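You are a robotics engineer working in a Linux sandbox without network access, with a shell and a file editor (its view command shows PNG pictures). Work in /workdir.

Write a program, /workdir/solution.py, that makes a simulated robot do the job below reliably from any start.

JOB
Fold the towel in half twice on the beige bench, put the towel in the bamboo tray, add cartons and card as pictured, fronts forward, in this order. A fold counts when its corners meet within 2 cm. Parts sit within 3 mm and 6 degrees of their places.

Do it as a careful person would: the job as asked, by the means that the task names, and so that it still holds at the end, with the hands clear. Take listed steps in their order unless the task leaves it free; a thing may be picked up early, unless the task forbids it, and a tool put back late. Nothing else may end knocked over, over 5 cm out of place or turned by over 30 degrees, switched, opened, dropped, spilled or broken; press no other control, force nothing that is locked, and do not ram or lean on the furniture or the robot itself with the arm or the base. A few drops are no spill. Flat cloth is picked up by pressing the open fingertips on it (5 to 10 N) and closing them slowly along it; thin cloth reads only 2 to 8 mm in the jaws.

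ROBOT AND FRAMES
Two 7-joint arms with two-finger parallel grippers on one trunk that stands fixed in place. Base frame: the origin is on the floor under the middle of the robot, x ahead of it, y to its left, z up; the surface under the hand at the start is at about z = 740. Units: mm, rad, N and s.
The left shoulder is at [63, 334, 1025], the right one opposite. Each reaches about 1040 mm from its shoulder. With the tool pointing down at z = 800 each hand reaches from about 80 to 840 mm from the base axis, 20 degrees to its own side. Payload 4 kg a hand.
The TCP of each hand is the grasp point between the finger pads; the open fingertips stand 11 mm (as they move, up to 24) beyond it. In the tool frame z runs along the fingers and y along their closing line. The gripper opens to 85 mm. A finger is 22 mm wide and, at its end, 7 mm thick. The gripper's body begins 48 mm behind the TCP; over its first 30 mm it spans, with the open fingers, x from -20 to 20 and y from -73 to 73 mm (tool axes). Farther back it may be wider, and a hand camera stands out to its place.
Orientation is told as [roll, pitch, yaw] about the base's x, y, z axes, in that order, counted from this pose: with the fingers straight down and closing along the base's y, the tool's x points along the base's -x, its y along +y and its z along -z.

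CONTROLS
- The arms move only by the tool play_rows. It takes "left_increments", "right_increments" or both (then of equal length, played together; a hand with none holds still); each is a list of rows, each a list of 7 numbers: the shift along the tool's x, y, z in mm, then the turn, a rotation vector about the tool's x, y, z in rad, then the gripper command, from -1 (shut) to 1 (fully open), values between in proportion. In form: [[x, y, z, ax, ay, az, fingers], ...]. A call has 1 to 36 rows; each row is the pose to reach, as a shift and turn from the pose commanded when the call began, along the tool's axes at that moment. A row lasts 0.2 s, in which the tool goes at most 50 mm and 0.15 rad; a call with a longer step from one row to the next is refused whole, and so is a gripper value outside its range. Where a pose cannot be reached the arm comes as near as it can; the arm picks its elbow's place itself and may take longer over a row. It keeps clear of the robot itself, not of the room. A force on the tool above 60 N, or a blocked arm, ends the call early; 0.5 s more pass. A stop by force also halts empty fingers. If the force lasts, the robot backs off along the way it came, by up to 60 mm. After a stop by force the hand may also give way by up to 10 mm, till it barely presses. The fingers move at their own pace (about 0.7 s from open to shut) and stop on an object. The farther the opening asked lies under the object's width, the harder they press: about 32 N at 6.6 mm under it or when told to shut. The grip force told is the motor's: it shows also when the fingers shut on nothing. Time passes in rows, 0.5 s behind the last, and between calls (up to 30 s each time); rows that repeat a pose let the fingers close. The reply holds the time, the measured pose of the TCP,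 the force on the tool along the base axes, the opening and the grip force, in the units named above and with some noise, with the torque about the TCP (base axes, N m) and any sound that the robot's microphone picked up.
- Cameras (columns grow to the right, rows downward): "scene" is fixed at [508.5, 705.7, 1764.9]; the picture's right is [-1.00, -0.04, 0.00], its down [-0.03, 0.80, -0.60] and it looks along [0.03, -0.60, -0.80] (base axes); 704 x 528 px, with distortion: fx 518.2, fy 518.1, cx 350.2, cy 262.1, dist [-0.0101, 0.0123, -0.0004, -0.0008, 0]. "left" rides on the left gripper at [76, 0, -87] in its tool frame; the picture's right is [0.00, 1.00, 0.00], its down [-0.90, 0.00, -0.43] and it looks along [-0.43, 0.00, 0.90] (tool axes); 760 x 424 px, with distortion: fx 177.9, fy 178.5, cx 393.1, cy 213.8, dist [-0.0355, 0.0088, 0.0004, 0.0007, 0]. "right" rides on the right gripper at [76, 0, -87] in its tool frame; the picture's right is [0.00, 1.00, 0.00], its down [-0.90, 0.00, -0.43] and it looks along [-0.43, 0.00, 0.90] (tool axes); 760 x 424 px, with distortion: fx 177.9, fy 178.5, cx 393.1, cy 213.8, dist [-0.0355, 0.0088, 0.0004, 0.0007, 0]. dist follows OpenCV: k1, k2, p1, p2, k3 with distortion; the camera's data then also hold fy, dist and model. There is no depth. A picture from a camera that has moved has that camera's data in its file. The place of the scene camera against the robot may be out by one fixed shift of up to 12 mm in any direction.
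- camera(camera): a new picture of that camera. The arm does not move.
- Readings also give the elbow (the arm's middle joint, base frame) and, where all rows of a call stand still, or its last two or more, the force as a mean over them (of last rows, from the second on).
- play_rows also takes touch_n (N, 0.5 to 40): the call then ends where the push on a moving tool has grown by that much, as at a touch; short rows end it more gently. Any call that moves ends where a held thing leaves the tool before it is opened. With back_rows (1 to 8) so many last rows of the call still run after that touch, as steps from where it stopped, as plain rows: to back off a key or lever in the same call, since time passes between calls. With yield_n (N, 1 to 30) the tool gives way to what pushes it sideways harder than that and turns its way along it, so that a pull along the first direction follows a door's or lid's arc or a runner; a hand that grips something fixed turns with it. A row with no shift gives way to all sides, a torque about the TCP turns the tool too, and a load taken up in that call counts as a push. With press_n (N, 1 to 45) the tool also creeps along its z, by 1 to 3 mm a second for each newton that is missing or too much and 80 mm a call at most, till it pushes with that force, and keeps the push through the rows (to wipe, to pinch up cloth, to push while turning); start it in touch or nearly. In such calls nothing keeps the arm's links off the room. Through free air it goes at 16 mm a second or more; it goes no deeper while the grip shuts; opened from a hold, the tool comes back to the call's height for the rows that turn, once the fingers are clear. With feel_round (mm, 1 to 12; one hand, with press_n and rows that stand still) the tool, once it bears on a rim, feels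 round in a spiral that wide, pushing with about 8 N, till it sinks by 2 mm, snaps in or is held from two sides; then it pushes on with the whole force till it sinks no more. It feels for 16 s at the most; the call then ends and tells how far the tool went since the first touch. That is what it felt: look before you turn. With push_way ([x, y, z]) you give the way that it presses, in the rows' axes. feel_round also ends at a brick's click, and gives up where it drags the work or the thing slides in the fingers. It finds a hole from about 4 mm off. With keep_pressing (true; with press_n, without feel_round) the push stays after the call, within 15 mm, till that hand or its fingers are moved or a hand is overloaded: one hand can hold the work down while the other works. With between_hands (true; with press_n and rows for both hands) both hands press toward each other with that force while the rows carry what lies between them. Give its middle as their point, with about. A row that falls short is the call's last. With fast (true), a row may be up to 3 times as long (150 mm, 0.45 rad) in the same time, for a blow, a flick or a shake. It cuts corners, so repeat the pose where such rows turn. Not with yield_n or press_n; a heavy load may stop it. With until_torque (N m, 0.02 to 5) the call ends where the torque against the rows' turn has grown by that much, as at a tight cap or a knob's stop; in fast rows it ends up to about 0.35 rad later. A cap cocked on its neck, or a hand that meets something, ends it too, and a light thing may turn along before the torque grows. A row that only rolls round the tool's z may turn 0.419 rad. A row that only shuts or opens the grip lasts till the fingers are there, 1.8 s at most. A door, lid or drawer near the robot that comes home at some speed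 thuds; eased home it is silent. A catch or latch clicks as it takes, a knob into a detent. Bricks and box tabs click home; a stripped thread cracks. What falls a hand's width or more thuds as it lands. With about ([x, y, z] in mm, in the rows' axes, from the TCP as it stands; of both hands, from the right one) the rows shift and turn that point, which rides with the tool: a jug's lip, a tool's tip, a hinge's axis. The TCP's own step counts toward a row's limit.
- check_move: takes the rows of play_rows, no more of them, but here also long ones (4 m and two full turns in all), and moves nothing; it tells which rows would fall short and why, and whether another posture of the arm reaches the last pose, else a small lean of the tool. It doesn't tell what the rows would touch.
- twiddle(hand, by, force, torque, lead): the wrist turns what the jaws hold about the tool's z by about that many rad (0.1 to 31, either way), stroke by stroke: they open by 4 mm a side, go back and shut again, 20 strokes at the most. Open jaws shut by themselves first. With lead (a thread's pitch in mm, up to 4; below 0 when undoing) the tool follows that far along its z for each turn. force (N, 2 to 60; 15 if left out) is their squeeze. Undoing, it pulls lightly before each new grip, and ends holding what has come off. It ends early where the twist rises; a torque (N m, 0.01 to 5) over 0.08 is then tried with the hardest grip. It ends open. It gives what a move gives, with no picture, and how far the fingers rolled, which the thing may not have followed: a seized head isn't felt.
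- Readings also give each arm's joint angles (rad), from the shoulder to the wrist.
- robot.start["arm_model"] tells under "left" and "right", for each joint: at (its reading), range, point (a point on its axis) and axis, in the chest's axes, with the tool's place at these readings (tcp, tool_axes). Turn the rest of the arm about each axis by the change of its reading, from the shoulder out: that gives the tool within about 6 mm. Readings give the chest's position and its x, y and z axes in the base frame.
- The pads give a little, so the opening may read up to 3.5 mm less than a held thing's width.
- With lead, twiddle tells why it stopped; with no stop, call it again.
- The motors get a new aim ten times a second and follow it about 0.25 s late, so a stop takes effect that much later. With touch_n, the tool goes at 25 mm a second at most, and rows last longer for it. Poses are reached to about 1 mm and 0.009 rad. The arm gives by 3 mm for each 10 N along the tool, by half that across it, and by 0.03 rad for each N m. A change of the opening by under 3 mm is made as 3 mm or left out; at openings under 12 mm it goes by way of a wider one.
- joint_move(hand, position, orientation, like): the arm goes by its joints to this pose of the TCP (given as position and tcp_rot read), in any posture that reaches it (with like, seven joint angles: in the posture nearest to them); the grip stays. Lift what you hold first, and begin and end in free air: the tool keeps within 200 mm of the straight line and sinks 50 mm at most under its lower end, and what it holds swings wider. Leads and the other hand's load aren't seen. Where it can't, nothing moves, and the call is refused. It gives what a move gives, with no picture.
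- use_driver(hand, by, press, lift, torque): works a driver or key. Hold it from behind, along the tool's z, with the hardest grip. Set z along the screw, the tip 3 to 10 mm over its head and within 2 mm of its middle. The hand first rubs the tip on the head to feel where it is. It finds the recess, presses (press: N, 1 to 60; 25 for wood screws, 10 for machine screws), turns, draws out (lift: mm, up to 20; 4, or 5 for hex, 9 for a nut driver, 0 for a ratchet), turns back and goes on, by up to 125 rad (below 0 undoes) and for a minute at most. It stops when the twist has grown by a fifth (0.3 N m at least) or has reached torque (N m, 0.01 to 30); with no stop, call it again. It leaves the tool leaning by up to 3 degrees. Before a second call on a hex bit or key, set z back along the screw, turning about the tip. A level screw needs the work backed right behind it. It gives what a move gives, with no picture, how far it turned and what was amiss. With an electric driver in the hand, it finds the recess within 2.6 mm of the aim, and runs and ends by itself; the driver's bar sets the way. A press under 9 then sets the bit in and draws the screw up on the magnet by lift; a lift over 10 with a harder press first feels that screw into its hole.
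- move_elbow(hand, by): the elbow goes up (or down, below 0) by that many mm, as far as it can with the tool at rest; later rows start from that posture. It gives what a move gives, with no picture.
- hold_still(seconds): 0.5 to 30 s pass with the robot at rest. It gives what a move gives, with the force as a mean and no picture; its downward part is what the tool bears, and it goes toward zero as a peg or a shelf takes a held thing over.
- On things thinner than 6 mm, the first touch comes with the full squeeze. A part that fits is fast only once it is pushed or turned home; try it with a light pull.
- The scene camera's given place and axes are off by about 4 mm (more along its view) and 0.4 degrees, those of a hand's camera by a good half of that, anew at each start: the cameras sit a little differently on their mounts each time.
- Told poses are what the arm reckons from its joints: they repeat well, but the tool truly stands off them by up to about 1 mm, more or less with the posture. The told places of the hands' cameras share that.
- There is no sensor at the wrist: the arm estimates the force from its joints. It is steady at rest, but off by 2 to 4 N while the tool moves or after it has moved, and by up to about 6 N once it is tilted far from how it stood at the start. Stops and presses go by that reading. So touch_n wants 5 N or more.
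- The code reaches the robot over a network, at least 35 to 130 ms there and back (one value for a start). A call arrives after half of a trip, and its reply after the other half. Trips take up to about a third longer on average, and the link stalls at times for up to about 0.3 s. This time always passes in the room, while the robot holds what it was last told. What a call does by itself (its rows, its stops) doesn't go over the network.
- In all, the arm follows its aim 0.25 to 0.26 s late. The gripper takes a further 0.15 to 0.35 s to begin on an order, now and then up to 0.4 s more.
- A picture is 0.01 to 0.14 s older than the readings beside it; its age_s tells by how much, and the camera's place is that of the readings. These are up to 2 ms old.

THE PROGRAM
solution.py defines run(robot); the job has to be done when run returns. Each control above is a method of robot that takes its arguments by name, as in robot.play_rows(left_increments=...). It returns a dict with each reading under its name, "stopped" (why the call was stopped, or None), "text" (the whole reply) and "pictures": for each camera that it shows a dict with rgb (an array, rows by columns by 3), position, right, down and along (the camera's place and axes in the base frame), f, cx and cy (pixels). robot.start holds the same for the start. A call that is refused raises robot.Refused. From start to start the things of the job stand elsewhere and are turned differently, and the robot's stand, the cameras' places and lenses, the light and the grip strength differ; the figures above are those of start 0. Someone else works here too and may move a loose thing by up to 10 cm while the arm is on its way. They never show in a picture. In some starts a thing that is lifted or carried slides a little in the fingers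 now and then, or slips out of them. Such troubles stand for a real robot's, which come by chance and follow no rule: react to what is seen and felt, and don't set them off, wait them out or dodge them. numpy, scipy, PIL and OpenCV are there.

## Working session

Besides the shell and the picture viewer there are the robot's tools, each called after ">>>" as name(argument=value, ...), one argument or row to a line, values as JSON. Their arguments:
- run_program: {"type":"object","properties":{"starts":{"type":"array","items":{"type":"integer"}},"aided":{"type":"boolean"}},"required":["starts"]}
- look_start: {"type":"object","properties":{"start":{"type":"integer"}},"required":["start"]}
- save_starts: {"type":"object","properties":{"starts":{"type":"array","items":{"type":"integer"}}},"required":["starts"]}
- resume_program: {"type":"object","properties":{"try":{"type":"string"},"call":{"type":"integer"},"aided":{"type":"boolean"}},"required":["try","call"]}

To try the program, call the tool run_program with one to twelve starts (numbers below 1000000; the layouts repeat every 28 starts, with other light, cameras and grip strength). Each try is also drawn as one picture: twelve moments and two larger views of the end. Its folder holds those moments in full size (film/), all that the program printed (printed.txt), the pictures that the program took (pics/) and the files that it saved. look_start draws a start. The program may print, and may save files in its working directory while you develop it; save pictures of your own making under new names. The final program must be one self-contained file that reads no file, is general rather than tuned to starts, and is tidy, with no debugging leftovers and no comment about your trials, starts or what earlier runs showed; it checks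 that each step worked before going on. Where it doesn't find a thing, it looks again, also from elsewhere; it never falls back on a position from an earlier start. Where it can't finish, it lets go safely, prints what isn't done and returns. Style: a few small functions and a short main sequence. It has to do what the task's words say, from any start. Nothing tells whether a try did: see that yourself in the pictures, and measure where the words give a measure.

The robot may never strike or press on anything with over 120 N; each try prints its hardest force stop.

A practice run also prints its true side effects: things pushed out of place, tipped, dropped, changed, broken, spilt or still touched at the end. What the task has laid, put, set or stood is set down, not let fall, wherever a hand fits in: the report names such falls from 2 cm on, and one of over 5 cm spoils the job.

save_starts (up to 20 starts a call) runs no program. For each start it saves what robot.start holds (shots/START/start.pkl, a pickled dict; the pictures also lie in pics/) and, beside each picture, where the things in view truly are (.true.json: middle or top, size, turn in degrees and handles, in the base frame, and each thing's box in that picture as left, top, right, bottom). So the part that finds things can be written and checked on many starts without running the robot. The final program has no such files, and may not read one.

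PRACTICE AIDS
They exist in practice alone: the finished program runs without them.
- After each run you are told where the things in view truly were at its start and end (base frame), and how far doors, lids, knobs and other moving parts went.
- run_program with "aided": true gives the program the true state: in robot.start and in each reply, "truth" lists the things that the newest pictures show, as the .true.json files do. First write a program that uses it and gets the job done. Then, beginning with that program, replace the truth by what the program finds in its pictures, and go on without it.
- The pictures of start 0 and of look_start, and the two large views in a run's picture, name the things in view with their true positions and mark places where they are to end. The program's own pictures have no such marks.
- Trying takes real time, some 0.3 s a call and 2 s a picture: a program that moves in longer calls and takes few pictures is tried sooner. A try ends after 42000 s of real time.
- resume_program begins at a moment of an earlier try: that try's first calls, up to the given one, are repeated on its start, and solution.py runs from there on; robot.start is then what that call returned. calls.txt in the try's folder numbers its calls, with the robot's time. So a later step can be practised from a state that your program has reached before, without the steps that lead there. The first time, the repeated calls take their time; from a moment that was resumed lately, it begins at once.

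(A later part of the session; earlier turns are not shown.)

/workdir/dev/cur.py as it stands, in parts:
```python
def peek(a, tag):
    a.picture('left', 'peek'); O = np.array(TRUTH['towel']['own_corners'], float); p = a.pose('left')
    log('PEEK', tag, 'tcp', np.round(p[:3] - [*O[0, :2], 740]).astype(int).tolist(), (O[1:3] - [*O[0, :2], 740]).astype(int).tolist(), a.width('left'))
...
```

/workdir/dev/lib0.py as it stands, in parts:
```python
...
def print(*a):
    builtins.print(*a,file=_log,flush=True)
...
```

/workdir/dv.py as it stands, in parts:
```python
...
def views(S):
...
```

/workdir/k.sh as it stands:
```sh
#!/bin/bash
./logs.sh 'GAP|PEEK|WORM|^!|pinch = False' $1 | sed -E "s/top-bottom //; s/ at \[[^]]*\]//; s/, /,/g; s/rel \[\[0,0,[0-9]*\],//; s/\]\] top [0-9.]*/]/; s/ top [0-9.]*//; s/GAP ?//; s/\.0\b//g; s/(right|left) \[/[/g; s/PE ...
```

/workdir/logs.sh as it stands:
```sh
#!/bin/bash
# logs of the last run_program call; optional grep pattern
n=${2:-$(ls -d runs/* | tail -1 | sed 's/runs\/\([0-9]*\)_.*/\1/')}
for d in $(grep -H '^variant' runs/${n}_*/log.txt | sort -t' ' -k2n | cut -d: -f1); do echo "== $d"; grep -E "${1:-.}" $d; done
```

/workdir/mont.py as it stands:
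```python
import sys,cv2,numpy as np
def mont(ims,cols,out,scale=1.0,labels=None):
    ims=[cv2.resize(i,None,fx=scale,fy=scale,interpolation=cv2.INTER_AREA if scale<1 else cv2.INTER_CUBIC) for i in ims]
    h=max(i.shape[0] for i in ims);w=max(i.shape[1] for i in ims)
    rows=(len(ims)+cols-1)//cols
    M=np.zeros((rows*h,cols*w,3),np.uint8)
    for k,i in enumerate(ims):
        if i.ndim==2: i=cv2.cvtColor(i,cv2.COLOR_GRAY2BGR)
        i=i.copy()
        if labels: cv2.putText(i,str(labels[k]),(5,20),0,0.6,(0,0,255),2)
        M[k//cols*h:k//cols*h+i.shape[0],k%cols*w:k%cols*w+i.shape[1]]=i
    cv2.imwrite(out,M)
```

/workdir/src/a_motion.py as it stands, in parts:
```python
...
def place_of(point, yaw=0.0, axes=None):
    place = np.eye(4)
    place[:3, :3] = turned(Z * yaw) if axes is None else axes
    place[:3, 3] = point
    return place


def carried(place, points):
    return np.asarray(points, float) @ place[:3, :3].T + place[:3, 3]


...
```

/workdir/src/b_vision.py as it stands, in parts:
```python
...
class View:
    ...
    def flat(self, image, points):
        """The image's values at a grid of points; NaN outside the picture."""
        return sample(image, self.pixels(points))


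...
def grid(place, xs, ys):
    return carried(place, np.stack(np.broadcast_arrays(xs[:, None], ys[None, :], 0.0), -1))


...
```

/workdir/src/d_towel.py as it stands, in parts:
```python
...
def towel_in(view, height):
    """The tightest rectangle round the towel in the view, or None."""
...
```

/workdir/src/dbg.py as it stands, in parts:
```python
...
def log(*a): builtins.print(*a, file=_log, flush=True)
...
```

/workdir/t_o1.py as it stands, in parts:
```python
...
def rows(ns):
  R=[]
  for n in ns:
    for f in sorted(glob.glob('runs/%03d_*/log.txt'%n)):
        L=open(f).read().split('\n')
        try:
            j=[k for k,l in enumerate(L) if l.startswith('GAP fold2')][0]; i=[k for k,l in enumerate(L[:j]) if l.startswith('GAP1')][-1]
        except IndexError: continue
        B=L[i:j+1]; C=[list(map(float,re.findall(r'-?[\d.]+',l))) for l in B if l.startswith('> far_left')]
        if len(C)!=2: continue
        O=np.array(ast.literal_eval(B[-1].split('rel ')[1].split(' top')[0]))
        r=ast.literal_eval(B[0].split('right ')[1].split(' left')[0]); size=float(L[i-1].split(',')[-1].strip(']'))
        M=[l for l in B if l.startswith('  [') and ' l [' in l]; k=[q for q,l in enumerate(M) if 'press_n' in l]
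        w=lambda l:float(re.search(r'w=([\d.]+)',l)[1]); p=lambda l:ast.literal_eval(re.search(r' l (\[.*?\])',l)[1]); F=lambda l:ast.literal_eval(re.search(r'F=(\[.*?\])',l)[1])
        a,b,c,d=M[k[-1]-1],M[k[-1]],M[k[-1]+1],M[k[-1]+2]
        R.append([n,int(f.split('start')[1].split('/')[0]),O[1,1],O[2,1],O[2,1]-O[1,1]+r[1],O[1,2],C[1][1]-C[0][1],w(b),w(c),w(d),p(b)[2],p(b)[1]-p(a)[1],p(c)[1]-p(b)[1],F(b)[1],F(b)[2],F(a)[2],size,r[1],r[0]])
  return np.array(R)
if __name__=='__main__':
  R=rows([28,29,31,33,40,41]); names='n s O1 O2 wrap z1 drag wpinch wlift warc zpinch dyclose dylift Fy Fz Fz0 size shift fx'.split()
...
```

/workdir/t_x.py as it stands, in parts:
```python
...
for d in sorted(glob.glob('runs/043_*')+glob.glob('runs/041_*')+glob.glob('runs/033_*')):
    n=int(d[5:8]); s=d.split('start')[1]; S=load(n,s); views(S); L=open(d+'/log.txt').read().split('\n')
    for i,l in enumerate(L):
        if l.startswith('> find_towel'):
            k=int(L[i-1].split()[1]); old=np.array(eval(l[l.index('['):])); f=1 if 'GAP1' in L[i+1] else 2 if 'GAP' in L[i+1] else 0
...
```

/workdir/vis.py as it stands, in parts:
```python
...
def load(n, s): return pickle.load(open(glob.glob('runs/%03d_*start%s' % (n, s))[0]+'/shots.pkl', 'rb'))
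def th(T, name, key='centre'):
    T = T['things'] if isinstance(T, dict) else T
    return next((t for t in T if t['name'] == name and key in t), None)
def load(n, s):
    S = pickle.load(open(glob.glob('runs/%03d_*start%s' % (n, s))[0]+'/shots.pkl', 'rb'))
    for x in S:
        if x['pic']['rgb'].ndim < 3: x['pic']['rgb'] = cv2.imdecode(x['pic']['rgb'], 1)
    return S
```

>>> run_program(
  starts=[602,603,604,605,606,607,608,609,610,611,612,613],
  aided=true,
)

```text
start 602: the program ran to its end; ended at 130 s after 57 calls; force stops 0; side effects: none; picture: runs/044_start602/film.png
truly, at the start (base frame, mm): towel middle [747.0, 225.0, 743.0], its own corners [[573.0, 363.0, 745.0], [608.0, 51.0, 743.0], [923.0, 89.0, 743.0], [887.0, 399.0, 743.0]], 100% lying open; beige bench top [865.0, 70.0, 740.0], turned -90.0 degrees; bamboo tray top [623.0, -152.0, 745.0], turned -90.0 degrees; price card middle [521.0, -297.0, 776.0], turned -176.0 degrees; small cream carton middle [690.0, -330.0, 785.0], turned 152.0 degrees; large wash carton middle [504.0, -381.0, 807.0], turned 176.0 degrees; price card rest middle [521.0, -297.0, 751.0], turned -176.0 degrees; bamboo tray middle [644.0, -152.0, 755.0], turned -90.0 degrees
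truly, at the end (base frame, mm): towel middle [618.0, -149.0, 758.0], its own corners [[684.0, -62.0, 748.0], [688.0, -83.0, 767.0], [683.0, -69.0, 760.0], [692.0, -64.0, 752.0]], 25% lying open; beige bench top [865.0, 70.0, 740.0], turned -90.0 degrees; bamboo tray top [623.0, -152.0, 745.0], turned -90.0 degrees; price card middle [521.0, -297.0, 776.0], turned -176.0 degrees; small cream carton middle [690.0, -330.0, 785.0], turned 152.0 degrees; large wash carton middle [504.0, -381.0, 807.0], turned 176.0 degrees; bamboo tray middle [644.0, -152.0, 755.0], turned -90.0 degrees; price card rest middle [521.0, -297.0, 751.0], turned -176.0 degrees

start 603: the program ran to its end; ended at 120 s after 52 calls; force stops 0; side effects: none; picture: runs/044_start603/film.png
truly, at the start (base frame, mm): towel middle [677.0, 185.0, 743.0], its own corners [[532.0, 354.0, 745.0], [508.0, 41.0, 743.0], [825.0, 18.0, 743.0], [847.0, 330.0, 743.0]], 100% lying open; beige bench top [865.0, 20.0, 740.0], turned -90.0 degrees; bamboo tray top [623.0, -202.0, 745.0], turned -90.0 degrees; price card middle [544.0, -380.0, 776.0], turned -177.0 degrees; small cream carton middle [765.0, -378.0, 785.0], turned -124.0 degrees; large wash carton middle [665.0, -380.0, 807.0], turned -45.0 degrees; bamboo tray middle [644.0, -202.0, 755.0], turned -90.0 degrees
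truly, at the end (base frame, mm): towel middle [619.0, -194.0, 759.0], its own corners [[690.0, -113.0, 748.0], [690.0, -130.0, 766.0], [690.0, -118.0, 760.0], [694.0, -109.0, 753.0]], 25% lying open; beige bench top [865.0, 20.0, 740.0], turned -90.0 degrees; bamboo tray top [623.0, -202.0, 745.0], turned -90.0 degrees; price card middle [544.0, -380.0, 776.0], turned -177.0 degrees; small cream carton middle [765.0, -378.0, 785.0], turned -124.0 degrees; large wash carton middle [665.0, -380.0, 807.0], turned -45.0 degrees; bamboo tray middle [644.0, -202.0, 755.0], turned -90.0 degrees; price card rest middle [544.0, -380.0, 751.0], turned -177.0 degrees

start 604: the program ran to its end; ended at 114 s after 51 calls; force stops 0; side effects: none; picture: runs/044_start604/film.png
truly, at the start (base frame, mm): towel middle [487.0, 307.0, 743.0], its own corners [[293.0, 415.0, 745.0], [377.0, 113.0, 743.0], [683.0, 200.0, 743.0], [597.0, 501.0, 743.0]], 100% lying open; beige bench top [665.0, 120.0, 740.0], turned -90.0 degrees; bamboo tray top [423.0, -102.0, 745.0], turned -90.0 degrees; price card middle [314.0, -299.0, 776.0], turned 179.0 degrees; small cream carton middle [660.0, -177.0, 785.0], turned -142.0 degrees; large wash carton middle [526.0, -267.0, 807.0], turned 1.0 degrees; bamboo tray middle [444.0, -102.0, 755.0], turned -90.0 degrees; price card rest middle [314.0, -299.0, 751.0], turned 179.0 degrees; header card middle [665.0, -539.0, 841.0], turned 0.0 degrees
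truly, at the end (base frame, mm): towel middle [425.0, -100.0, 758.0], its own corners [[494.0, -11.0, 748.0], [492.0, -40.0, 766.0], [496.0, -31.0, 760.0], [498.0, -10.0, 753.0]], 26% lying open; beige bench top [665.0, 120.0, 740.0], turned -90.0 degrees; bamboo tray top [423.0, -102.0, 745.0], turned -90.0 degrees; price card middle [314.0, -299.0, 776.0], turned 179.0 degrees; small cream carton middle [660.0, -177.0, 785.0], turned -142.0 degrees; large wash carton middle [526.0, -267.0, 807.0], turned 1.0 degrees; bamboo tray middle [443.0, -102.0, 755.0], turned -90.0 degrees; price card rest middle [314.0, -299.0, 751.0], turned 179.0 degrees

start 605: the program ran to its end; ended at 113 s after 52 calls; force stops 0; side effects: none; picture: runs/044_start605/film.png
truly, at the start (base frame, mm): towel middle [606.0, 210.0, 743.0], its own corners [[485.0, 396.0, 745.0], [419.0, 89.0, 743.0], [730.0, 25.0, 743.0], [794.0, 331.0, 743.0]], 100% lying open; beige bench top [765.0, 70.0, 740.0], turned -90.0 degrees; bamboo tray top [523.0, -152.0, 745.0], turned -90.0 degrees; price card middle [428.0, -338.0, 776.0], turned 175.0 degrees; small cream carton middle [555.0, -330.0, 785.0], turned 86.0 degrees; large wash carton middle [639.0, -322.0, 807.0], turned 101.0 degrees; price card rest middle [428.0, -338.0, 751.0], turned 175.0 degrees; bamboo tray middle [544.0, -152.0, 755.0], turned -90.0 degrees; header card middle [765.0, -589.0, 841.0], turned 0.0 degrees; lane divider middle [765.0, -630.0, 798.0], turned 0.0 degrees; card rest middle [765.0, -610.0, 755.0], turned 0.0 degrees
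truly, at the end (base frame, mm): towel middle [522.0, -154.0, 759.0], its own corners [[600.0, -81.0, 748.0], [587.0, -85.0, 768.0], [598.0, -84.0, 760.0], [602.0, -74.0, 753.0]], 25% lying open; beige bench top [765.0, 70.0, 740.0], turned -90.0 degrees; bamboo tray top [523.0, -152.0, 745.0], turned -90.0 degrees; price card middle [428.0, -338.0, 776.0], turned 175.0 degrees; small cream carton middle [555.0, -330.0, 785.0], turned 86.0 degrees; large wash carton middle [639.0, -322.0, 807.0], turned 101.0 degrees; bamboo tray middle [544.0, -152.0, 755.0], turned -90.0 degrees; price card rest middle [428.0, -338.0, 751.0], turned 175.0 degrees; leaflet middle [926.0, -24.0, 873.0], turned -75.0 degrees

start 606: the program ran to its end; ended at 110 s after 52 calls; force stops 0; side effects: none; picture: runs/044_start606/film.png
truly, at the start (base frame, mm): towel middle [516.0, 166.0, 743.0], its own corners [[350.0, 314.0, 745.0], [367.0, 0.0, 743.0], [684.0, 20.0, 743.0], [666.0, 332.0, 743.0]], 100% lying open; beige bench top [715.0, 70.0, 740.0], turned -90.0 degrees; bamboo tray top [473.0, -152.0, 745.0], turned -90.0 degrees; price card middle [388.0, -304.0, 776.0], turned -175.0 degrees; small cream carton middle [583.0, -331.0, 785.0], turned 16.0 degrees; large wash carton middle [489.0, -342.0, 807.0], turned 11.0 degrees; price card rest middle [388.0, -304.0, 751.0], turned -175.0 degrees; header card middle [715.0, -589.0, 841.0], turned 0.0 degrees; bamboo tray middle [494.0, -152.0, 755.0], turned -90.0 degrees; card rest middle [715.0, -610.0, 755.0], turned 0.0 degrees
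truly, at the end (base frame, mm): towel middle [471.0, -151.0, 761.0], its own corners [[549.0, -85.0, 748.0], [545.0, -101.0, 767.0], [557.0, -93.0, 759.0], [562.0, -80.0, 750.0]], 24% lying open; beige bench top [715.0, 70.0, 740.0], turned -90.0 degrees; bamboo tray top [473.0, -152.0, 745.0], turned -90.0 degrees; price card middle [388.0, -304.0, 776.0], turned -175.0 degrees; small cream carton middle [583.0, -331.0, 785.0], turned 16.0 degrees; large wash carton middle [489.0, -342.0, 807.0], turned 11.0 degrees; bamboo tray middle [494.0, -152.0, 755.0], turned -90.0 degrees; price card rest middle [388.0, -304.0, 751.0], turned -175.0 degrees; leaflet middle [869.0, -140.0, 873.0], turned -104.0 degrees

start 607: the program ran to its end; ended at 121 s after 54 calls; force stops 0; side effects: none; picture: runs/044_start607/film.png
truly, at the start (base frame, mm): towel middle [540.0, 141.0, 743.0], its own corners [[372.0, 287.0, 745.0], [393.0, -26.0, 743.0], [710.0, -3.0, 743.0], [687.0, 309.0, 743.0]], 100% lying open; beige bench top [715.0, -30.0, 740.0], turned -90.0 degrees; bamboo tray top [473.0, -252.0, 745.0], turned -90.0 degrees; price card middle [424.0, -411.0, 776.0], turned 173.0 degrees; small cream carton middle [551.0, -434.0, 785.0], turned -160.0 degrees; large wash carton middle [384.0, -480.0, 807.0], turned 98.0 degrees; price card rest middle [424.0, -411.0, 751.0], turned 173.0 degrees; bamboo tray middle [494.0, -252.0, 755.0], turned -90.0 degrees; header card middle [715.0, -689.0, 841.0], turned 0.0 degrees
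truly, at the end (base frame, mm): towel middle [472.0, -251.0, 760.0], its own corners [[539.0, -164.0, 748.0], [532.0, -186.0, 768.0], [530.0, -175.0, 760.0], [538.0, -157.0, 754.0]], 24% lying open; beige bench top [715.0, -30.0, 740.0], turned -90.0 degrees; bamboo tray top [473.0, -252.0, 745.0], turned -90.0 degrees; price card middle [424.0, -411.0, 776.0], turned 173.0 degrees; small cream carton middle [551.0, -434.0, 785.0], turned -160.0 degrees; large wash carton middle [384.0, -480.0, 807.0], turned 98.0 degrees; bamboo tray middle [494.0, -252.0, 755.0], turned -90.0 degrees; price card rest middle [424.0, -411.0, 751.0], turned 173.0 degrees; leaflet middle [892.0, -164.0, 873.0], turned -90.0 degrees

start 608: the program ran to its end; ended at 115 s after 52 calls; force stops 0; side effects: none; picture: runs/044_start608/film.png
truly, at the start (base frame, mm): towel middle [562.0, 146.0, 743.0], its own corners [[411.0, 309.0, 745.0], [398.0, -5.0, 743.0], [716.0, -16.0, 743.0], [727.0, 297.0, 743.0]], 100% lying open; beige bench top [765.0, 20.0, 740.0], turned -90.0 degrees; bamboo tray top [523.0, -202.0, 745.0], turned -90.0 degrees; price card middle [511.0, -384.0, 776.0], turned 176.0 degrees; small cream carton middle [737.0, -342.0, 785.0], turned -87.0 degrees; large wash carton middle [633.0, -369.0, 807.0], turned 56.0 degrees; price card rest middle [511.0, -384.0, 751.0], turned 176.0 degrees; bamboo tray middle [544.0, -202.0, 755.0], turned -90.0 degrees; header card middle [765.0, -639.0, 841.0], turned 0.0 degrees
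truly, at the end (base frame, mm): towel middle [522.0, -207.0, 758.0], its own corners [[592.0, -135.0, 748.0], [594.0, -132.0, 768.0], [596.0, -130.0, 759.0], [599.0, -128.0, 752.0]], 25% lying open; beige bench top [765.0, 20.0, 740.0], turned -90.0 degrees; bamboo tray top [523.0, -202.0, 745.0], turned -90.0 degrees; price card middle [511.0, -384.0, 776.0], turned 176.0 degrees; small cream carton middle [737.0, -342.0, 785.0], turned -87.0 degrees; large wash carton middle [633.0, -369.0, 807.0], turned 56.0 degrees; bamboo tray middle [543.0, -202.0, 755.0], turned -90.0 degrees; price card rest middle [511.0, -384.0, 751.0], turned 176.0 degrees

start 609: the program ran to its end; ended at 119 s after 52 calls; force stops 0; side effects: none; picture: runs/044_start609/film.png
truly, at the start (base frame, mm): towel middle [448.0, 75.0, 743.0], its own corners [[290.0, 231.0, 745.0], [291.0, -83.0, 743.0], [609.0, -80.0, 743.0], [606.0, 233.0, 743.0]], 100% lying open; beige bench top [665.0, -30.0, 740.0], turned -90.0 degrees; bamboo tray top [423.0, -252.0, 745.0], turned -90.0 degrees; price card middle [313.0, -409.0, 776.0], turned -176.0 degrees; small cream carton middle [763.0, -422.0, 785.0], turned 20.0 degrees; large wash carton middle [449.0, -455.0, 807.0], turned 78.0 degrees; header card middle [665.0, -689.0, 841.0], turned 0.0 degrees; price card rest middle [313.0, -409.0, 751.0], turned -176.0 degrees; bamboo tray middle [444.0, -252.0, 755.0], turned -90.0 degrees; card rest middle [665.0, -710.0, 755.0], turned 0.0 degrees; new bud box middle [580.0, -835.0, 778.0], turned -86.0 degrees; new bud box middle [668.0, -835.0, 778.0], turned 93.0 degrees
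truly, at the end (base frame, mm): towel middle [424.0, -253.0, 759.0], its own corners [[499.0, -183.0, 748.0], [493.0, -185.0, 768.0], [500.0, -184.0, 759.0], [505.0, -173.0, 752.0]], 25% lying open; beige bench top [665.0, -30.0, 740.0], turned -90.0 degrees; bamboo tray top [423.0, -252.0, 745.0], turned -90.0 degrees; price card middle [313.0, -409.0, 776.0], turned -176.0 degrees; small cream carton middle [763.0, -422.0, 785.0], turned 20.0 degrees; large wash carton middle [449.0, -455.0, 807.0], turned 78.0 degrees; bamboo tray middle [444.0, -252.0, 755.0], turned -90.0 degrees; price card rest middle [313.0, -409.0, 751.0], turned -176.0 degrees

start 610: the program ran to its end; ended at 130 s after 61 calls; force stops 0; side effects: none; picture: runs/044_start610/film.png
truly, at the start (base frame, mm): towel middle [567.0, 288.0, 743.0], its own corners [[367.0, 386.0, 745.0], [468.0, 89.0, 743.0], [768.0, 192.0, 743.0], [666.0, 488.0, 743.0]], 100% lying open; beige bench top [715.0, 120.0, 740.0], turned -90.0 degrees; bamboo tray top [473.0, -102.0, 745.0], turned -90.0 degrees; price card middle [448.0, -254.0, 776.0], turned 164.0 degrees; small cream carton middle [695.0, -156.0, 785.0], turned 4.0 degrees; large wash carton middle [575.0, -275.0, 807.0], turned 112.0 degrees; price card rest middle [448.0, -255.0, 751.0], turned 164.0 degrees; bamboo tray middle [494.0, -102.0, 755.0], turned -90.0 degrees; header card middle [715.0, -539.0, 841.0], turned 0.0 degrees
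truly, at the end (base frame, mm): towel middle [472.0, -106.0, 758.0], its own corners [[549.0, -42.0, 748.0], [542.0, -37.0, 769.0], [550.0, -36.0, 760.0], [557.0, -30.0, 752.0]], 26% lying open; beige bench top [715.0, 120.0, 740.0], turned -90.0 degrees; bamboo tray top [473.0, -102.0, 745.0], turned -90.0 degrees; price card middle [448.0, -254.0, 776.0], turned 164.0 degrees; small cream carton middle [695.0, -156.0, 785.0], turned 4.0 degrees; large wash carton middle [575.0, -275.0, 807.0], turned 112.0 degrees; bamboo tray middle [494.0, -102.0, 755.0], turned -90.0 degrees; price card rest middle [448.0, -255.0, 751.0], turned 164.0 degrees

start 611: the program ran to its end; ended at 117 s after 53 calls; force stops 0; side effects: none; picture: runs/044_start611/film.png
truly, at the start (base frame, mm): towel middle [612.0, 263.0, 743.0], its own corners [[449.0, 414.0, 745.0], [460.0, 101.0, 743.0], [777.0, 113.0, 743.0], [765.0, 426.0, 743.0]], 100% lying open; beige bench top [765.0, 120.0, 740.0], turned -90.0 degrees; bamboo tray top [523.0, -102.0, 745.0], turned -90.0 degrees; price card middle [431.0, -292.0, 776.0], turned 169.0 degrees; small cream carton middle [548.0, -267.0, 785.0], turned -158.0 degrees; large wash carton middle [704.0, -269.0, 807.0], turned 51.0 degrees; bamboo tray middle [544.0, -102.0, 755.0], turned -90.0 degrees
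truly, at the end (base frame, mm): towel middle [524.0, -101.0, 758.0], its own corners [[598.0, -30.0, 748.0], [594.0, -36.0, 766.0], [595.0, -22.0, 760.0], [606.0, -21.0, 752.0]], 26% lying open; beige bench top [765.0, 120.0, 740.0], turned -90.0 degrees; bamboo tray top [523.0, -102.0, 745.0], turned -90.0 degrees; price card middle [431.0, -292.0, 776.0], turned 169.0 degrees; small cream carton middle [548.0, -267.0, 785.0], turned -158.0 degrees; large wash carton middle [704.0, -269.0, 807.0], turned 51.0 degrees; bamboo tray middle [544.0, -102.0, 755.0], turned -90.0 degrees; price card rest middle [431.0, -292.0, 751.0], turned 169.0 degrees; leaflet middle [942.0, -97.0, 873.0], turned -87.0 degrees

start 612: the program ran to its end; ended at 102 s after 49 calls; force stops 0; side effects: none; picture: runs/044_start612/film.png
truly, at the start (base frame, mm): towel middle [568.0, 138.0, 743.0], its own corners [[395.0, 278.0, 745.0], [427.0, -35.0, 743.0], [743.0, 0.0, 743.0], [709.0, 311.0, 743.0]], 100% lying open; beige bench top [765.0, 20.0, 740.0], turned -90.0 degrees; bamboo tray top [523.0, -202.0, 745.0], turned -90.0 degrees; price card middle [418.0, -363.0, 776.0], turned 161.0 degrees; small cream carton middle [650.0, -415.0, 785.0], turned 19.0 degrees; large wash carton middle [539.0, -364.0, 807.0], turned 37.0 degrees; price card rest middle [418.0, -363.0, 751.0], turned 161.0 degrees; bamboo tray middle [544.0, -202.0, 755.0], turned -90.0 degrees
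truly, at the end (base frame, mm): towel middle [522.0, -196.0, 758.0], its own corners [[589.0, -118.0, 748.0], [595.0, -137.0, 766.0], [600.0, -124.0, 758.0], [604.0, -116.0, 749.0]], 26% lying open; beige bench top [765.0, 20.0, 740.0], turned -90.0 degrees; bamboo tray top [523.0, -202.0, 745.0], turned -90.0 degrees; price card middle [418.0, -363.0, 776.0], turned 161.0 degrees; small cream carton middle [650.0, -415.0, 785.0], turned 19.0 degrees; large wash carton middle [539.0, -364.0, 807.0], turned 37.0 degrees; bamboo tray middle [544.0, -202.0, 755.0], turned -90.0 degrees; price card rest middle [418.0, -363.0, 751.0], turned 161.0 degrees; leaflet middle [919.0, -121.0, 873.0], turned -77.0 degrees

start 613: the program ran to its end; ended at 112 s after 53 calls; force stops 0; side effects: none; picture: runs/044_start613/film.png
truly, at the start (base frame, mm): towel middle [501.0, 245.0, 743.0], its own corners [[319.0, 372.0, 745.0], [373.0, 63.0, 743.0], [685.0, 119.0, 743.0], [630.0, 427.0, 743.0]], 100% lying open; beige bench top [715.0, 120.0, 740.0], turned -90.0 degrees; bamboo tray top [473.0, -102.0, 745.0], turned -90.0 degrees; price card middle [409.0, -291.0, 776.0], turned -179.0 degrees; small cream carton middle [705.0, -202.0, 785.0], turned -178.0 degrees; large wash carton middle [557.0, -271.0, 807.0], turned -87.0 degrees; new bud box middle [630.0, -685.0, 778.0], turned -86.0 degrees; header card middle [715.0, -539.0, 841.0], turned 0.0 degrees; new bud box middle [718.0, -685.0, 778.0], turned 93.0 degrees; lane divider middle [715.0, -580.0, 798.0], turned 0.0 degrees; bamboo tray middle [494.0, -102.0, 755.0], turned -90.0 degrees; card rest middle [715.0, -560.0, 755.0], turned 0.0 degrees
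truly, at the end (base frame, mm): towel middle [477.0, -108.0, 757.0], its own corners [[551.0, -37.0, 748.0], [547.0, -38.0, 767.0], [543.0, -22.0, 759.0], [559.0, -28.0, 752.0]], 26% lying open; beige bench top [715.0, 120.0, 740.0], turned -90.0 degrees; bamboo tray top [473.0, -102.0, 745.0], turned -90.0 degrees; price card middle [409.0, -291.0, 776.0], turned -179.0 degrees; small cream carton middle [705.0, -202.0, 785.0], turned -178.0 degrees; large wash carton middle [557.0, -271.0, 807.0], turned -87.0 degrees; bamboo tray middle [493.0, -102.0, 755.0], turned -90.0 degrees; price card rest middle [409.0, -291.0, 751.0], turned -179.0 degrees
```

```bash
cd /workdir && ./k.sh 044
```

```text
602 1 [6,10,7] [9,10,4] fold2 14 [2,-2,21],[-4,9,15],[9,10,7] tray 21 [4,-21,27],[-1,-7,20],[8,-2,12] 
606 1 [11,10,6] [8,13,3] fold2 27 [-3,-12,22],[0,0,15],[8,13,7] tray 27 [-4,-16,27],[8,-8,19],[13,5,10] 
607 1 [6,13,7] [5,11,4] fold2 25 [-7,-11,25],[-9,-2,15],[4,12,7] tray 30 [-7,-22,28],[-9,-11,20],[-1,7,14] 
604 1 [9,10,6] [5,12,4] fold2 24 [-5,-10,21],[-3,-1,15],[5,12,7] tray 31 [-2,-29,26],[2,-20,20],[4,1,13] 
609 1 [10,11,7] [4,11,4] fold2 21 [-11,-3,24],[-5,2,15],[4,11,8] tray 17 [-6,-2,28],[1,-1,19],[6,10,12] 
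610 1 [9,14,7] [4,13,4] fold2 16 [-8,5,24],[-4,7,15],[5,14,7] tray 17 [-7,5,29],[1,6,20],[8,12,12] 
605 1 [8,12,7] [5,11,4] fold2 19 [-6,-4,22],[0,1,14],[5,11,7] tray 19 [-13,-4,28],[-2,-3,20],[2,7,13] 
613 1 [7,9,7] [7,10,4] fold2 20 [-5,-3,21],[-12,14,15],[7,9,7] tray 17 [-4,-1,27],[-8,15,19],[8,9,12] 
608 1 [8,11,7] [4,10,4] fold2 11 [-3,4,26],[-3,9,15],[5,10,8] tray 10 [2,3,28],[4,5,19],[7,7,12] 
612 1 [11,8,6] [14,9,1] fold2 22 [4,-12,22],[7,3,15],[14,8,4] tray 23 [6,-19,26],[11,-6,18],[15,2,9] 
611 1 [8,11,7] [7,10,4] fold2 18 [-2,-6,21],[-6,9,15],[7,10,7] tray 19 [-4,-6,26],[-3,8,20],[8,9,12] 
603 1 [8,11,7] [4,10,5] fold2 15 [-4,-2,21],[-4,7,15],[4,11,8] tray 21 [0,-17,26],[0,-5,20],[4,4,13] 
```

```bash
cd /workdir && cat > t_edge.py <<'E'
from dv import *
import glob,pickle,os
def cases():
    if os.path.exists('v/edge.pkl'): return pickle.load(open('v/edge.pkl','rb'))
    C=[]
    for n in (28,29,31,32,33,40,41,42,43,44):
      for d in sorted(glob.glob('runs/%03d_*'%n)):
        s=d.split('start')[1]; S=load(n,s); views(S); L=open(d+'/log.txt').read().split('\n')
        for i,l in enumerate(L):
            if l.startswith('> find_towel') and 'GAP fold2' in L[i+1]:
                x=S[int(L[i-1].split()[1])]; c=towel_in(x['v'],15); O=carried(np.linalg.inv(c.place),np.array(th(x['truth'],'towel')['own_corners'],float))
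                im=x['v'].flat(x['v'].rgb,grid(c.place@place_of([*(c.size/2),18]),np.arange(8,-120,-1.0),np.arange(12,-50,-1.0)))
                C.append((n,s,O-[*(c.size/2),0],im,carried(np.linalg.inv(c.place),x['v'].eye)))
    pickle.dump(C,open('v/edge.pkl','wb')); return C
if __name__=='__main__':
    C=cases(); print(len(C),np.mean([c[4] for c in C],0)); C.sort(key=lambda c:c[2][1,1]-c[2][:,1].max()); ims=[]
    for n,s,O,im,_ in C[:16]+C[16:80:4]+C[80::6][:16]:
        g=np.nan_to_num(im[...,::-1]); g=(g*170/np.median(g[20:,40:,1])).clip(0,255).astype('u1').copy()
        cv2.putText(g,'%d'%(O[:,1].max()-O[1,1]),(36,122),0,.4,(0,0,255),1); ims.append(g)
    ims+=[ims[0]*0]*(-len(ims)%16)
    cv2.imwrite('v/a.png',cv2.resize(np.vstack([np.hstack(ims[k:k+16]) for k in range(0,len(ims),16)]),None,fx=1.4,fy=1.4,interpolation=cv2.INTER_CUBIC))
E
python3 t_edge.py
```

```text
157 [  2.29  42.56 271.12]
```

View /workdir/v/a.png

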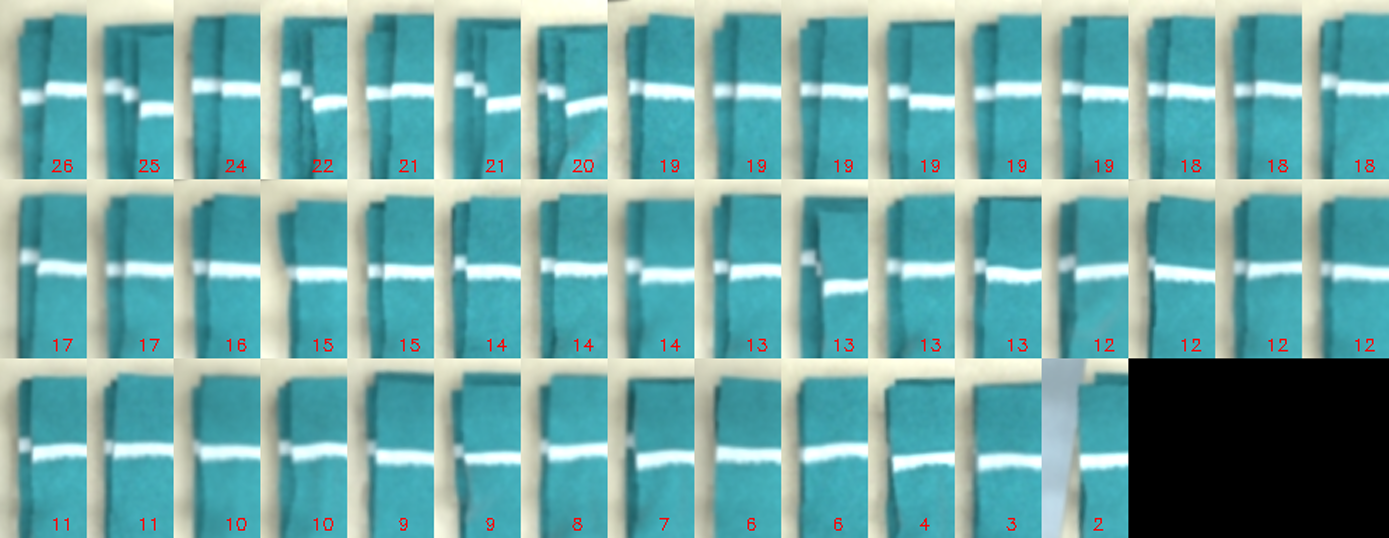

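```bash
cd /workdir && ls && wc -l src/*.py && cat build.sh && ls dev
```

```text
__pycache__
build.sh
dev
dv.py
g.sh
k.sh
logs.sh
mont.py
ms.py
order.sh
pics
r.sh
runs
shots
show.py
solution.py
src
start0
t_a.py
t_b.py
t_bl.py
t_c.py
t_d.py
t_e.py
t_edge.py
t_f.py
t_faces.py
t_g.py
t_h.py
t_i.py
t_j.py
t_k.py
t_m.py
t_o1.py
t_s.py
t_seat.py
t_st.py
t_sv.py
t_top.py
t_x.py
tw.py
v
vis.py
xf.py
  192 src/a_motion.py
  149 src/b_vision.py
  162 src/c_things.py
  240 src/d_towel.py
   94 src/dbg.py
  274 src/e_items.py
   27 src/f_main.py
 1138 total
#!/bin/bash
cat src/[a-f]_*.py src/dbg.py dev/$1.py > solution.py; rm -f /tmp/variant_*; python3 -m pyflakes solution.py 2>/dev/null; python3 -c "import ast;ast.parse(open('solution.py').read())"
a_motion_v3.py
c_things_v2.py
c_things_v3.py
cur.py
d_towel_v1.py
d_towel_v2.py
d_towel_v3.py
d_towel_v4.py
d_towel_v5.py
d_towel_v6.py
drop.py
e1.py
e10.py
e2.py
e3.py
e4.py
e5.py
e6.py
e7.py
e8.py
e9.py
e_items_v1.py
e_items_v2.py
e_items_v3.py
f1.py
f2.py
full.py
g1.py
g2.py
g3.py
g4.py
g5.py
g6.py
g7.py
h1.py
h2.py
h3.py
it.py
k1.py
k2.py
k3.py
lib0.py
s1.py
s2.py
tw.py
tw2.py
xfer.py
```

```bash
cd /workdir && cat src/a_*.py src/b_*.py
```

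```text
"""Fold a towel twice, lay it in the tray, then stand two cartons and a price card in the tray."""
import copy
from collections import namedtuple
from contextlib import suppress

import cv2
import numpy as np
from scipy.spatial.transform import Rotation

X, Y, Z = np.eye(3)
BENCH = 740.0
CLEAR = 915.0
SHOULDER = {'left': np.array([63.0, 334.0, 1025.0]), 'right': np.array([63.0, -334.0, 1025.0])}
SIDE = {'left': 1, 'right': -1}
WRIST_BACK = 310.0
FULL_REACH = 728.0
FINGERS_DOWN = np.diag([-1.0, 1.0, -1.0])


class Trouble(Exception):
    """A step that did not work."""


# ---------------------------------------------------------------- moving the arms
# A pose is [x, y, z, yaw, lean about base x, lean about base y, opening], in mm and degrees.
# A place is a 4 x 4 matrix.

def at(point, z):
    return np.array([point[0], point[1], z], float)


def heading(yaw):
    return np.array([np.cos(np.radians(yaw)), np.sin(np.radians(yaw)), 0.0])


def turned(degrees):
    return Rotation.from_rotvec(degrees, degrees=True).as_matrix()


def nearest_turn(angle, to, period=360.0):
    return angle - period * np.round((angle - to) / period)


def axes_of(pose):
    return turned([pose[4], pose[5], 0]) @ turned(Z * pose[3]) @ FINGERS_DOWN


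def pose_of(point, yaw, opening, lean=(0, 0), tip=(0, 0, 0)):
    """The pose that puts the tool's point `tip` at `point`."""
    pose = np.array([*point, yaw, lean[0], lean[1], opening], float)
    pose[:3] -= axes_of(pose) @ tip
    return pose


def changed(pose, by=(0, 0, 0), z=None, opening=None):
    pose = np.array(pose, float)
    pose[:3] += by
    pose[2] = pose[2] if z is None else z
    pose[6] = pose[6] if opening is None else opening
    return pose


def place_of(point, yaw=0.0, axes=None):
    place = np.eye(4)
    place[:3, :3] = turned(Z * yaw) if axes is None else axes
    place[:3, 3] = point
    return place


def carried(place, points):
    return np.asarray(points, float) @ place[:3, :3].T + place[:3, 3]


def yaw_of(place):
    return np.degrees(np.arctan2(place[1, 0], place[0, 0]))


def tilt_of(place):
    return np.degrees(np.arctan2(np.linalg.norm(place[:2, 2]), place[2, 2]))


def tool_place(pose):
    return place_of(pose[:3], axes=axes_of(pose))


def tool_pose(hand, place, opening, last_joint=0.0):
    """The pose for a place of the tool, its yaw wound as that angle of the last joint has it."""
    axes = place[:3, :3] @ FINGERS_DOWN
    normal = np.cross(Z, axes[:, 2])
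    lean = normal / max(np.linalg.norm(normal), 1e-9) * np.degrees(np.arctan2(np.linalg.norm(normal), axes[2, 2]))
    outward = place[:3, 3] - SHOULDER[hand]
    wound = np.degrees(np.arctan2(outward[1], outward[0]) + SIDE[hand] * (np.pi - last_joint))
    return np.array([*place[:3, 3], nearest_turn(yaw_of(turned(-lean) @ axes), wound), lean[0], lean[1], opening])


def to_wrist(hand, pose):
    return pose[:3] - WRIST_BACK * axes_of(pose)[:, 2] - SHOULDER[hand]


def stretch(hand, poses):
    return max(np.linalg.norm(to_wrist(hand, pose)) for pose in poses)


def within_reach(hand, pose, reach=FULL_REACH):
    """The pose, drawn level toward the shoulder as far as the arm's length asks."""
    wrist = to_wrist(hand, pose)
    spare = np.sqrt(reach ** 2 - wrist[2] ** 2) / np.linalg.norm(wrist[:2])
    return changed(pose, by=at(wrist, 0) * min(0.0, spare - 1))


class Arms:
    """Moves the hands through lists of poses and keeps the newest readings."""

    def __init__(self, robot):
        self.robot, self.reading = robot, dict(robot.start)
        self.opening = {hand: 85.0 for hand in SIDE}
        self.mount, self.gain = {}, {}

    def pose(self, hand):
        axes = Rotation.from_euler('xyz', self.reading[hand + '_tcp_rot']).as_matrix() @ FINGERS_DOWN
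        place = place_of(self.reading[hand + '_position'], axes=axes)
        return tool_pose(hand, place, self.opening[hand], self.reading[hand + '_joint angles'][6])

    def width(self, hand):
        return self.reading[hand + '_gripper_width']

    def play(self, paths, step=45.0, **options):
        """Takes each hand through its poses; returns why the move ended early, or None."""
        rows = {hand: [self.pose(hand)] for hand in paths}
        for leg in zip(*paths.values()):
            spans = [goal - rows[hand][-1] for hand, goal in zip(paths, leg)]
            count = max(max(np.linalg.norm(s[:3]) / step, np.linalg.norm(s[3:6]) / 7.0, 1) for s in spans)
            for hand, goal in zip(paths, leg):
                rows[hand] += list(np.linspace(rows[hand][-1], goal, int(np.ceil(count)) + 1)[1:])
        for first in range(1, len(rows[hand]), 36):
            part = {hand: [within_reach(hand, pose) for pose in path[first:first + 36]] for hand, path in rows.items()}
            try:
                self.reading.update(self.robot.play_rows(
                    **{hand + '_increments': self._increments(hand, path) for hand, path in part.items()}, **options))
            except self.robot.Refused as refusal:
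                return str(refusal)
            self.opening.update({hand: path[-1][6] for hand, path in part.items()})
            if self.reading['stopped']:
                return self.reading['stopped']
            if 'press_n' not in options and any(np.abs(self.pose(hand) - path[-1]).max() > 20 for hand, path in part.items()):
                return 'a pose was not reached'
        return None

    def _increments(self, hand, path):
        now = self.pose(hand)
        back = axes_of(now).T
        return [[*(back @ (pose[:3] - now[:3])).tolist(), *Rotation.from_matrix(back @ axes_of(pose)).as_rotvec().tolist(),
                 float(np.clip(pose[6] / 42.5 - 1, -1, 1))] for pose in path]

    def both(self, paths, **options):
        why = self.play(paths, **options)
        if why:
            raise Trouble(why)

    def move(self, hand, *poses, **options):
        self.both({hand: poses}, **options)

    def feel(self, hand, pose):
        """Moves slowly toward the pose, till the tool touches something; tells whether it did."""
        return self.play({hand: [pose]}, step=5, touch_n=6) is not None

    def grip(self, hand, opening):
        self.move(hand, changed(self.pose(hand), opening=opening))

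    def travel(self, hand, pose):
        """Takes an empty hand up, over everything on the bench, and down to the pose."""
        now = self.pose(hand)
        self.move(hand, changed(now, z=max(now[2], CLEAR)), changed(pose, z=max(pose[2], CLEAR)), pose)

    def rewind(self, hand, reading):
        """Takes an empty hand to high over where it was at that reading, and the arm back into that posture."""
        point = at(reading[hand + '_position'], 1060)
        self.play({hand: [changed(self.pose(hand), z=point[2]), np.array([*point, *self.pose(hand)[3:]])]})
        with suppress(self.robot.Refused):
            self.reading.update(self.robot.joint_move(
                hand=hand, position=point.tolist(), orientation=reading[hand + '_tcp_rot'], like=reading[hand + '_joint angles']))

    def picture(self, camera):
        return self.robot.camera(camera=camera)['pictures'][camera]

    def view(self, hand):
        picture, pose = self.picture(hand), self.pose(hand)
        if hand not in self.mount and self.width(hand) > 84:
            self.mount.update(camera_mount(hand, picture, pose))
        if hand not in self.gain:
            self.gain.update(white_balance(hand, View(picture, pose)))
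        return View(picture, pose, self.mount.get(hand), self.width(hand), self.gain.get(hand, 1))


# ---------------------------------------------------------------- pictures
# A shape is a list of (shade, points, closed): a convex body or an open chain of edges, inside
# which the named shade is stronger than outside.

def block(xs, ys, zs):
    return np.array([[x, y, z] for x in xs for y in ys for z in zs], float)


SHADES = {
    'dark': lambda r, g, b: -(r + g + b) / 3,
    'teal': lambda r, g, b: g - r,
    'blue': lambda r, g, b: b - r,
    'pink': lambda r, g, b: 1.5 * (r + b - 2 * g),
    'yellow': lambda r, g, b: 200 * (g - b) / (g + b + 30),
    'bamboo': lambda r, g, b: 250 * (r - b) / (r + b + 30),
}
BEIGE = np.array([1, 1, 0.895])
# Colours by log(red / green), log(blue / green) and the brightest channel.
COLOURS = {
    'teal': lambda r, b, top: (r < -0.5) & (b < 0.02 - 0.2 * r) & (b > -0.15) & (top > 25),
    'blue': lambda r, b, top: (r < -0.15) & (b > 0.03 - 0.25 * r) & (top > 30),
    'pink': lambda r, b, top: (r + b > 0.075) & (r > -0.04) & (b > -0.05) & (b < 0.24) & (top > 55),
    'yellow': lambda r, b, top: (b < -0.5 - 1.2 * np.maximum(r, 0)) & (r > -0.15) & (top > 50),
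    'bamboo': lambda r, b, top: (r > 0.03) & (b < -0.24) & (r < 0.5) & (top > 40),
    'red': lambda r, b, top: (r > 0.55) & (b < 0.3) & (top > 50),
}


class View:
    """A picture freed of distortion, with the place of its camera."""

    def __init__(self, picture, pose=None, mount=None, width=85.0, gain=1):
        self.lens = np.array([[picture['f'], 0, picture['cx']], [0, picture['fy'], picture['cy']], [0, 0, 1]])
        rgb = cv2.GaussianBlur(np.float32(picture['rgb']) * np.float32(gain), (0, 0), 0.7)
        self.rgb = sample(rgb, cv2.initUndistortRectifyMap(self.lens, np.array(picture['dist'], float), None, self.lens,
                                                           rgb.shape[1::-1], cv2.CV_32FC2)[0])
        self.axes = np.array([picture['right'], picture['down'], picture['along']], float)
        self.eye = np.array(picture['position'], float) if mount is None else carried(tool_place(pose), mount)
        finger = np.vstack([block((-12, 12), (width / 2 - 1, width / 2 + 10), (22 - width ** 2 / 600, -10)),
                            block((-20, 20), (width / 4, width / 2 + 45), (-48,))])
        bodies = [finger, finger * [1, -1, 1], block((-20, 20), (-73, 73), (-48, -78))]
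        self.gripper = [] if pose is None else [carried(tool_place(pose), body) for body in bodies]

    def without(self, *bodies):
        """The view with the gripper and the given convex bodies blanked out."""
        view = copy.copy(self)
        view.rgb = self.rgb.copy()
        for body in (*self.gripper, *bodies):
            outline = cv2.convexHull(np.clip(self.pixels(body), -3000, 3000).round().astype(np.int32))
            cv2.fillConvexPoly(view.rgb, outline, (np.nan,) * 3)
        return view

    def pixels(self, points):
        seen = (points - self.eye) @ self.axes.T @ self.lens.T
        return seen[..., :2] / np.maximum(seen[..., 2:], 1.0)

    def point(self, pixel, z):
        ray = self.axes.T @ np.linalg.solve(self.lens, [*pixel, 1.0])
        return self.eye + ray * (z - self.eye[2]) / min(ray[2], -1e-6)

    def shade(self, name):
        return SHADES[name](*cv2.split(self.rgb))

    def colour(self, name):
        r, g, b = cv2.split(self.rgb + 1)
        return COLOURS[name](np.log(r / g), np.log(b / g), np.maximum(np.maximum(r, g), b)) + 0 * g

    def flat(self, image, points):
        """The image's values at a grid of points; NaN outside the picture."""
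        return sample(image, self.pixels(points))


def sample(image, pixels):
    return cv2.remap(image, pixels.astype(np.float32), None, cv2.INTER_LINEAR, borderValue=(np.nan,) * 3)


def grid(place, xs, ys):
    return carried(place, np.stack(np.broadcast_arrays(xs[:, None], ys[None, :], 0.0), -1))


def edge_marks(view, part, place, reach):
    """Points on a part's outline, its normals in the picture, and the nearest matching edges there."""
    shade, points, closed = part
    pixels = view.pixels(carried(place, points))
    order = list(cv2.convexHull(pixels.astype(np.float32), returnPoints=False).ravel()) if closed else list(range(len(points)))
    marks, normals = [], []
    for a, b in zip(order, order[1:] + order[:closed]):
        count = int(np.clip(np.linalg.norm(pixels[b] - pixels[a]) / 3, 8, 24))
        normal = (pixels[b] - pixels[a])[::-1] * [1, -1]
        normal *= np.sign(normal @ (pixels[a] - pixels.mean(axis=0))) / (np.linalg.norm(normal) + 1e-9)
        marks += list(np.linspace(points[a], points[b], 2 * count + 1)[1::2])
        normals += [normal] * count
    marks, normals = np.array(marks), np.array(normals)
    start = view.pixels(carried(place, marks))
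    steps = np.arange(-reach - 1.5, reach + 1.6, 0.5)
    profile = np.nan_to_num(sample(view.shade(shade), start[:, None] + steps[:, None] * normals[:, None]), nan=1e4)
    drop = profile[:, :-4] - profile[:, 4:]
    peaks = drop[:, 1:-1] * (drop[:, 1:-1] >= np.maximum(drop[:, :-2], drop[:, 2:]))
    best = 1 + np.argmax(peaks * (1 - 0.4 * np.abs(steps[3:-3]) / reach), axis=1)
    before, peak, after = (drop[np.arange(len(best)), best + k] for k in (-1, 0, 1))
    visible = profile.max(axis=1) < 1e4
    found = visible & (peaks.max(axis=1) > 6)
    offset = steps[2:-2][best] + 0.25 * found * (before - after) / np.minimum(before - 2 * peak + after, -1e-6)
    return marks, normals, start + offset[:, None] * normals, found * np.sqrt(np.clip(peak / 20, 0, 1)), visible


def fit(views, shape, place, play, reaches=(7, 4, 2.5, 2)):
    """Moves a shape onto its edges, with the given play (mm and degrees, in its own axes).

    Returns the place and the share of the visible outline that lies on an edge."""
    def moved(change):
        return place @ place_of(change[:3], axes=turned(change[3:]))

    def misses(change):
        return np.concatenate([((view.pixels(carried(moved(change), marks)) - aims) * normals).sum(axis=1)
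                               for view, (marks, normals, aims, _, _) in matches])

    change, play = np.zeros(6), np.maximum(play, 1e-3)
    for reach in reaches:
        matches = [(view, edge_marks(view, part, moved(change), reach)) for view in views for part in shape]
        strength, visible = (np.concatenate([match[k] for _, match in matches]) for k in (3, 4))
        for _ in range(5):
            miss = np.where(strength > 0, misses(change), 0)
            slopes = np.stack([misses(change + step) - misses(change - step) for step in np.eye(6) * 0.05], 1) * 10
            weight = strength / (1 + (4 * miss / reach) ** 2)
            change -= np.linalg.solve(slopes.T @ (weight[:, None] * slopes) + np.diag(1 / play ** 2),
                                      slopes.T @ (weight * miss) + change / play ** 2)
    return moved(change), np.mean((strength > 0) & (np.abs(misses(change)) < 1.2)) / max(np.mean(visible), 0.3)


PAD = np.array([[-11.6, 43.3, -23], [-11.6, 42.6, 8], [10.4, 42.6, 8], [10.4, 49.6, 8], [10.4, 49.6, 1]])
FINGERS = [('dark', PAD * [1, side, 1], False) for side in (1, -1)]


def camera_mount(hand, picture, pose):
    """{hand: where its camera sits in the tool frame}, from where it sees the open fingers; empty if it doesn't."""
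    view = View(picture)
    tool, share = fit([view], FINGERS, tool_place(pose), (2, 2, 2, 0, 0, 0), (16, 10, 6, 4, 2.5, 2))
    return {hand: tool[:3, :3].T @ (view.eye - tool[:3, 3])} if share > 0.75 else {}


def white_balance(hand, view):
    """{hand: the gains that give the bench its own colour in that camera}; empty if the view shows too little of it."""
    rgb = view.flat(view.without().rgb, grid(place_of(Z * BENCH), np.arange(480, 1000, 8), np.arange(-300, 550, 8))) + 1
    tint = rgb / rgb[..., 1:2] / BEIGE
    bench = (rgb[..., 1] > 90) & (np.abs(tint - 1).max(axis=2) < 0.17)
    return {hand: 1 / np.median(tint[bench], axis=0)} if bench.sum() > 300 else {}
```

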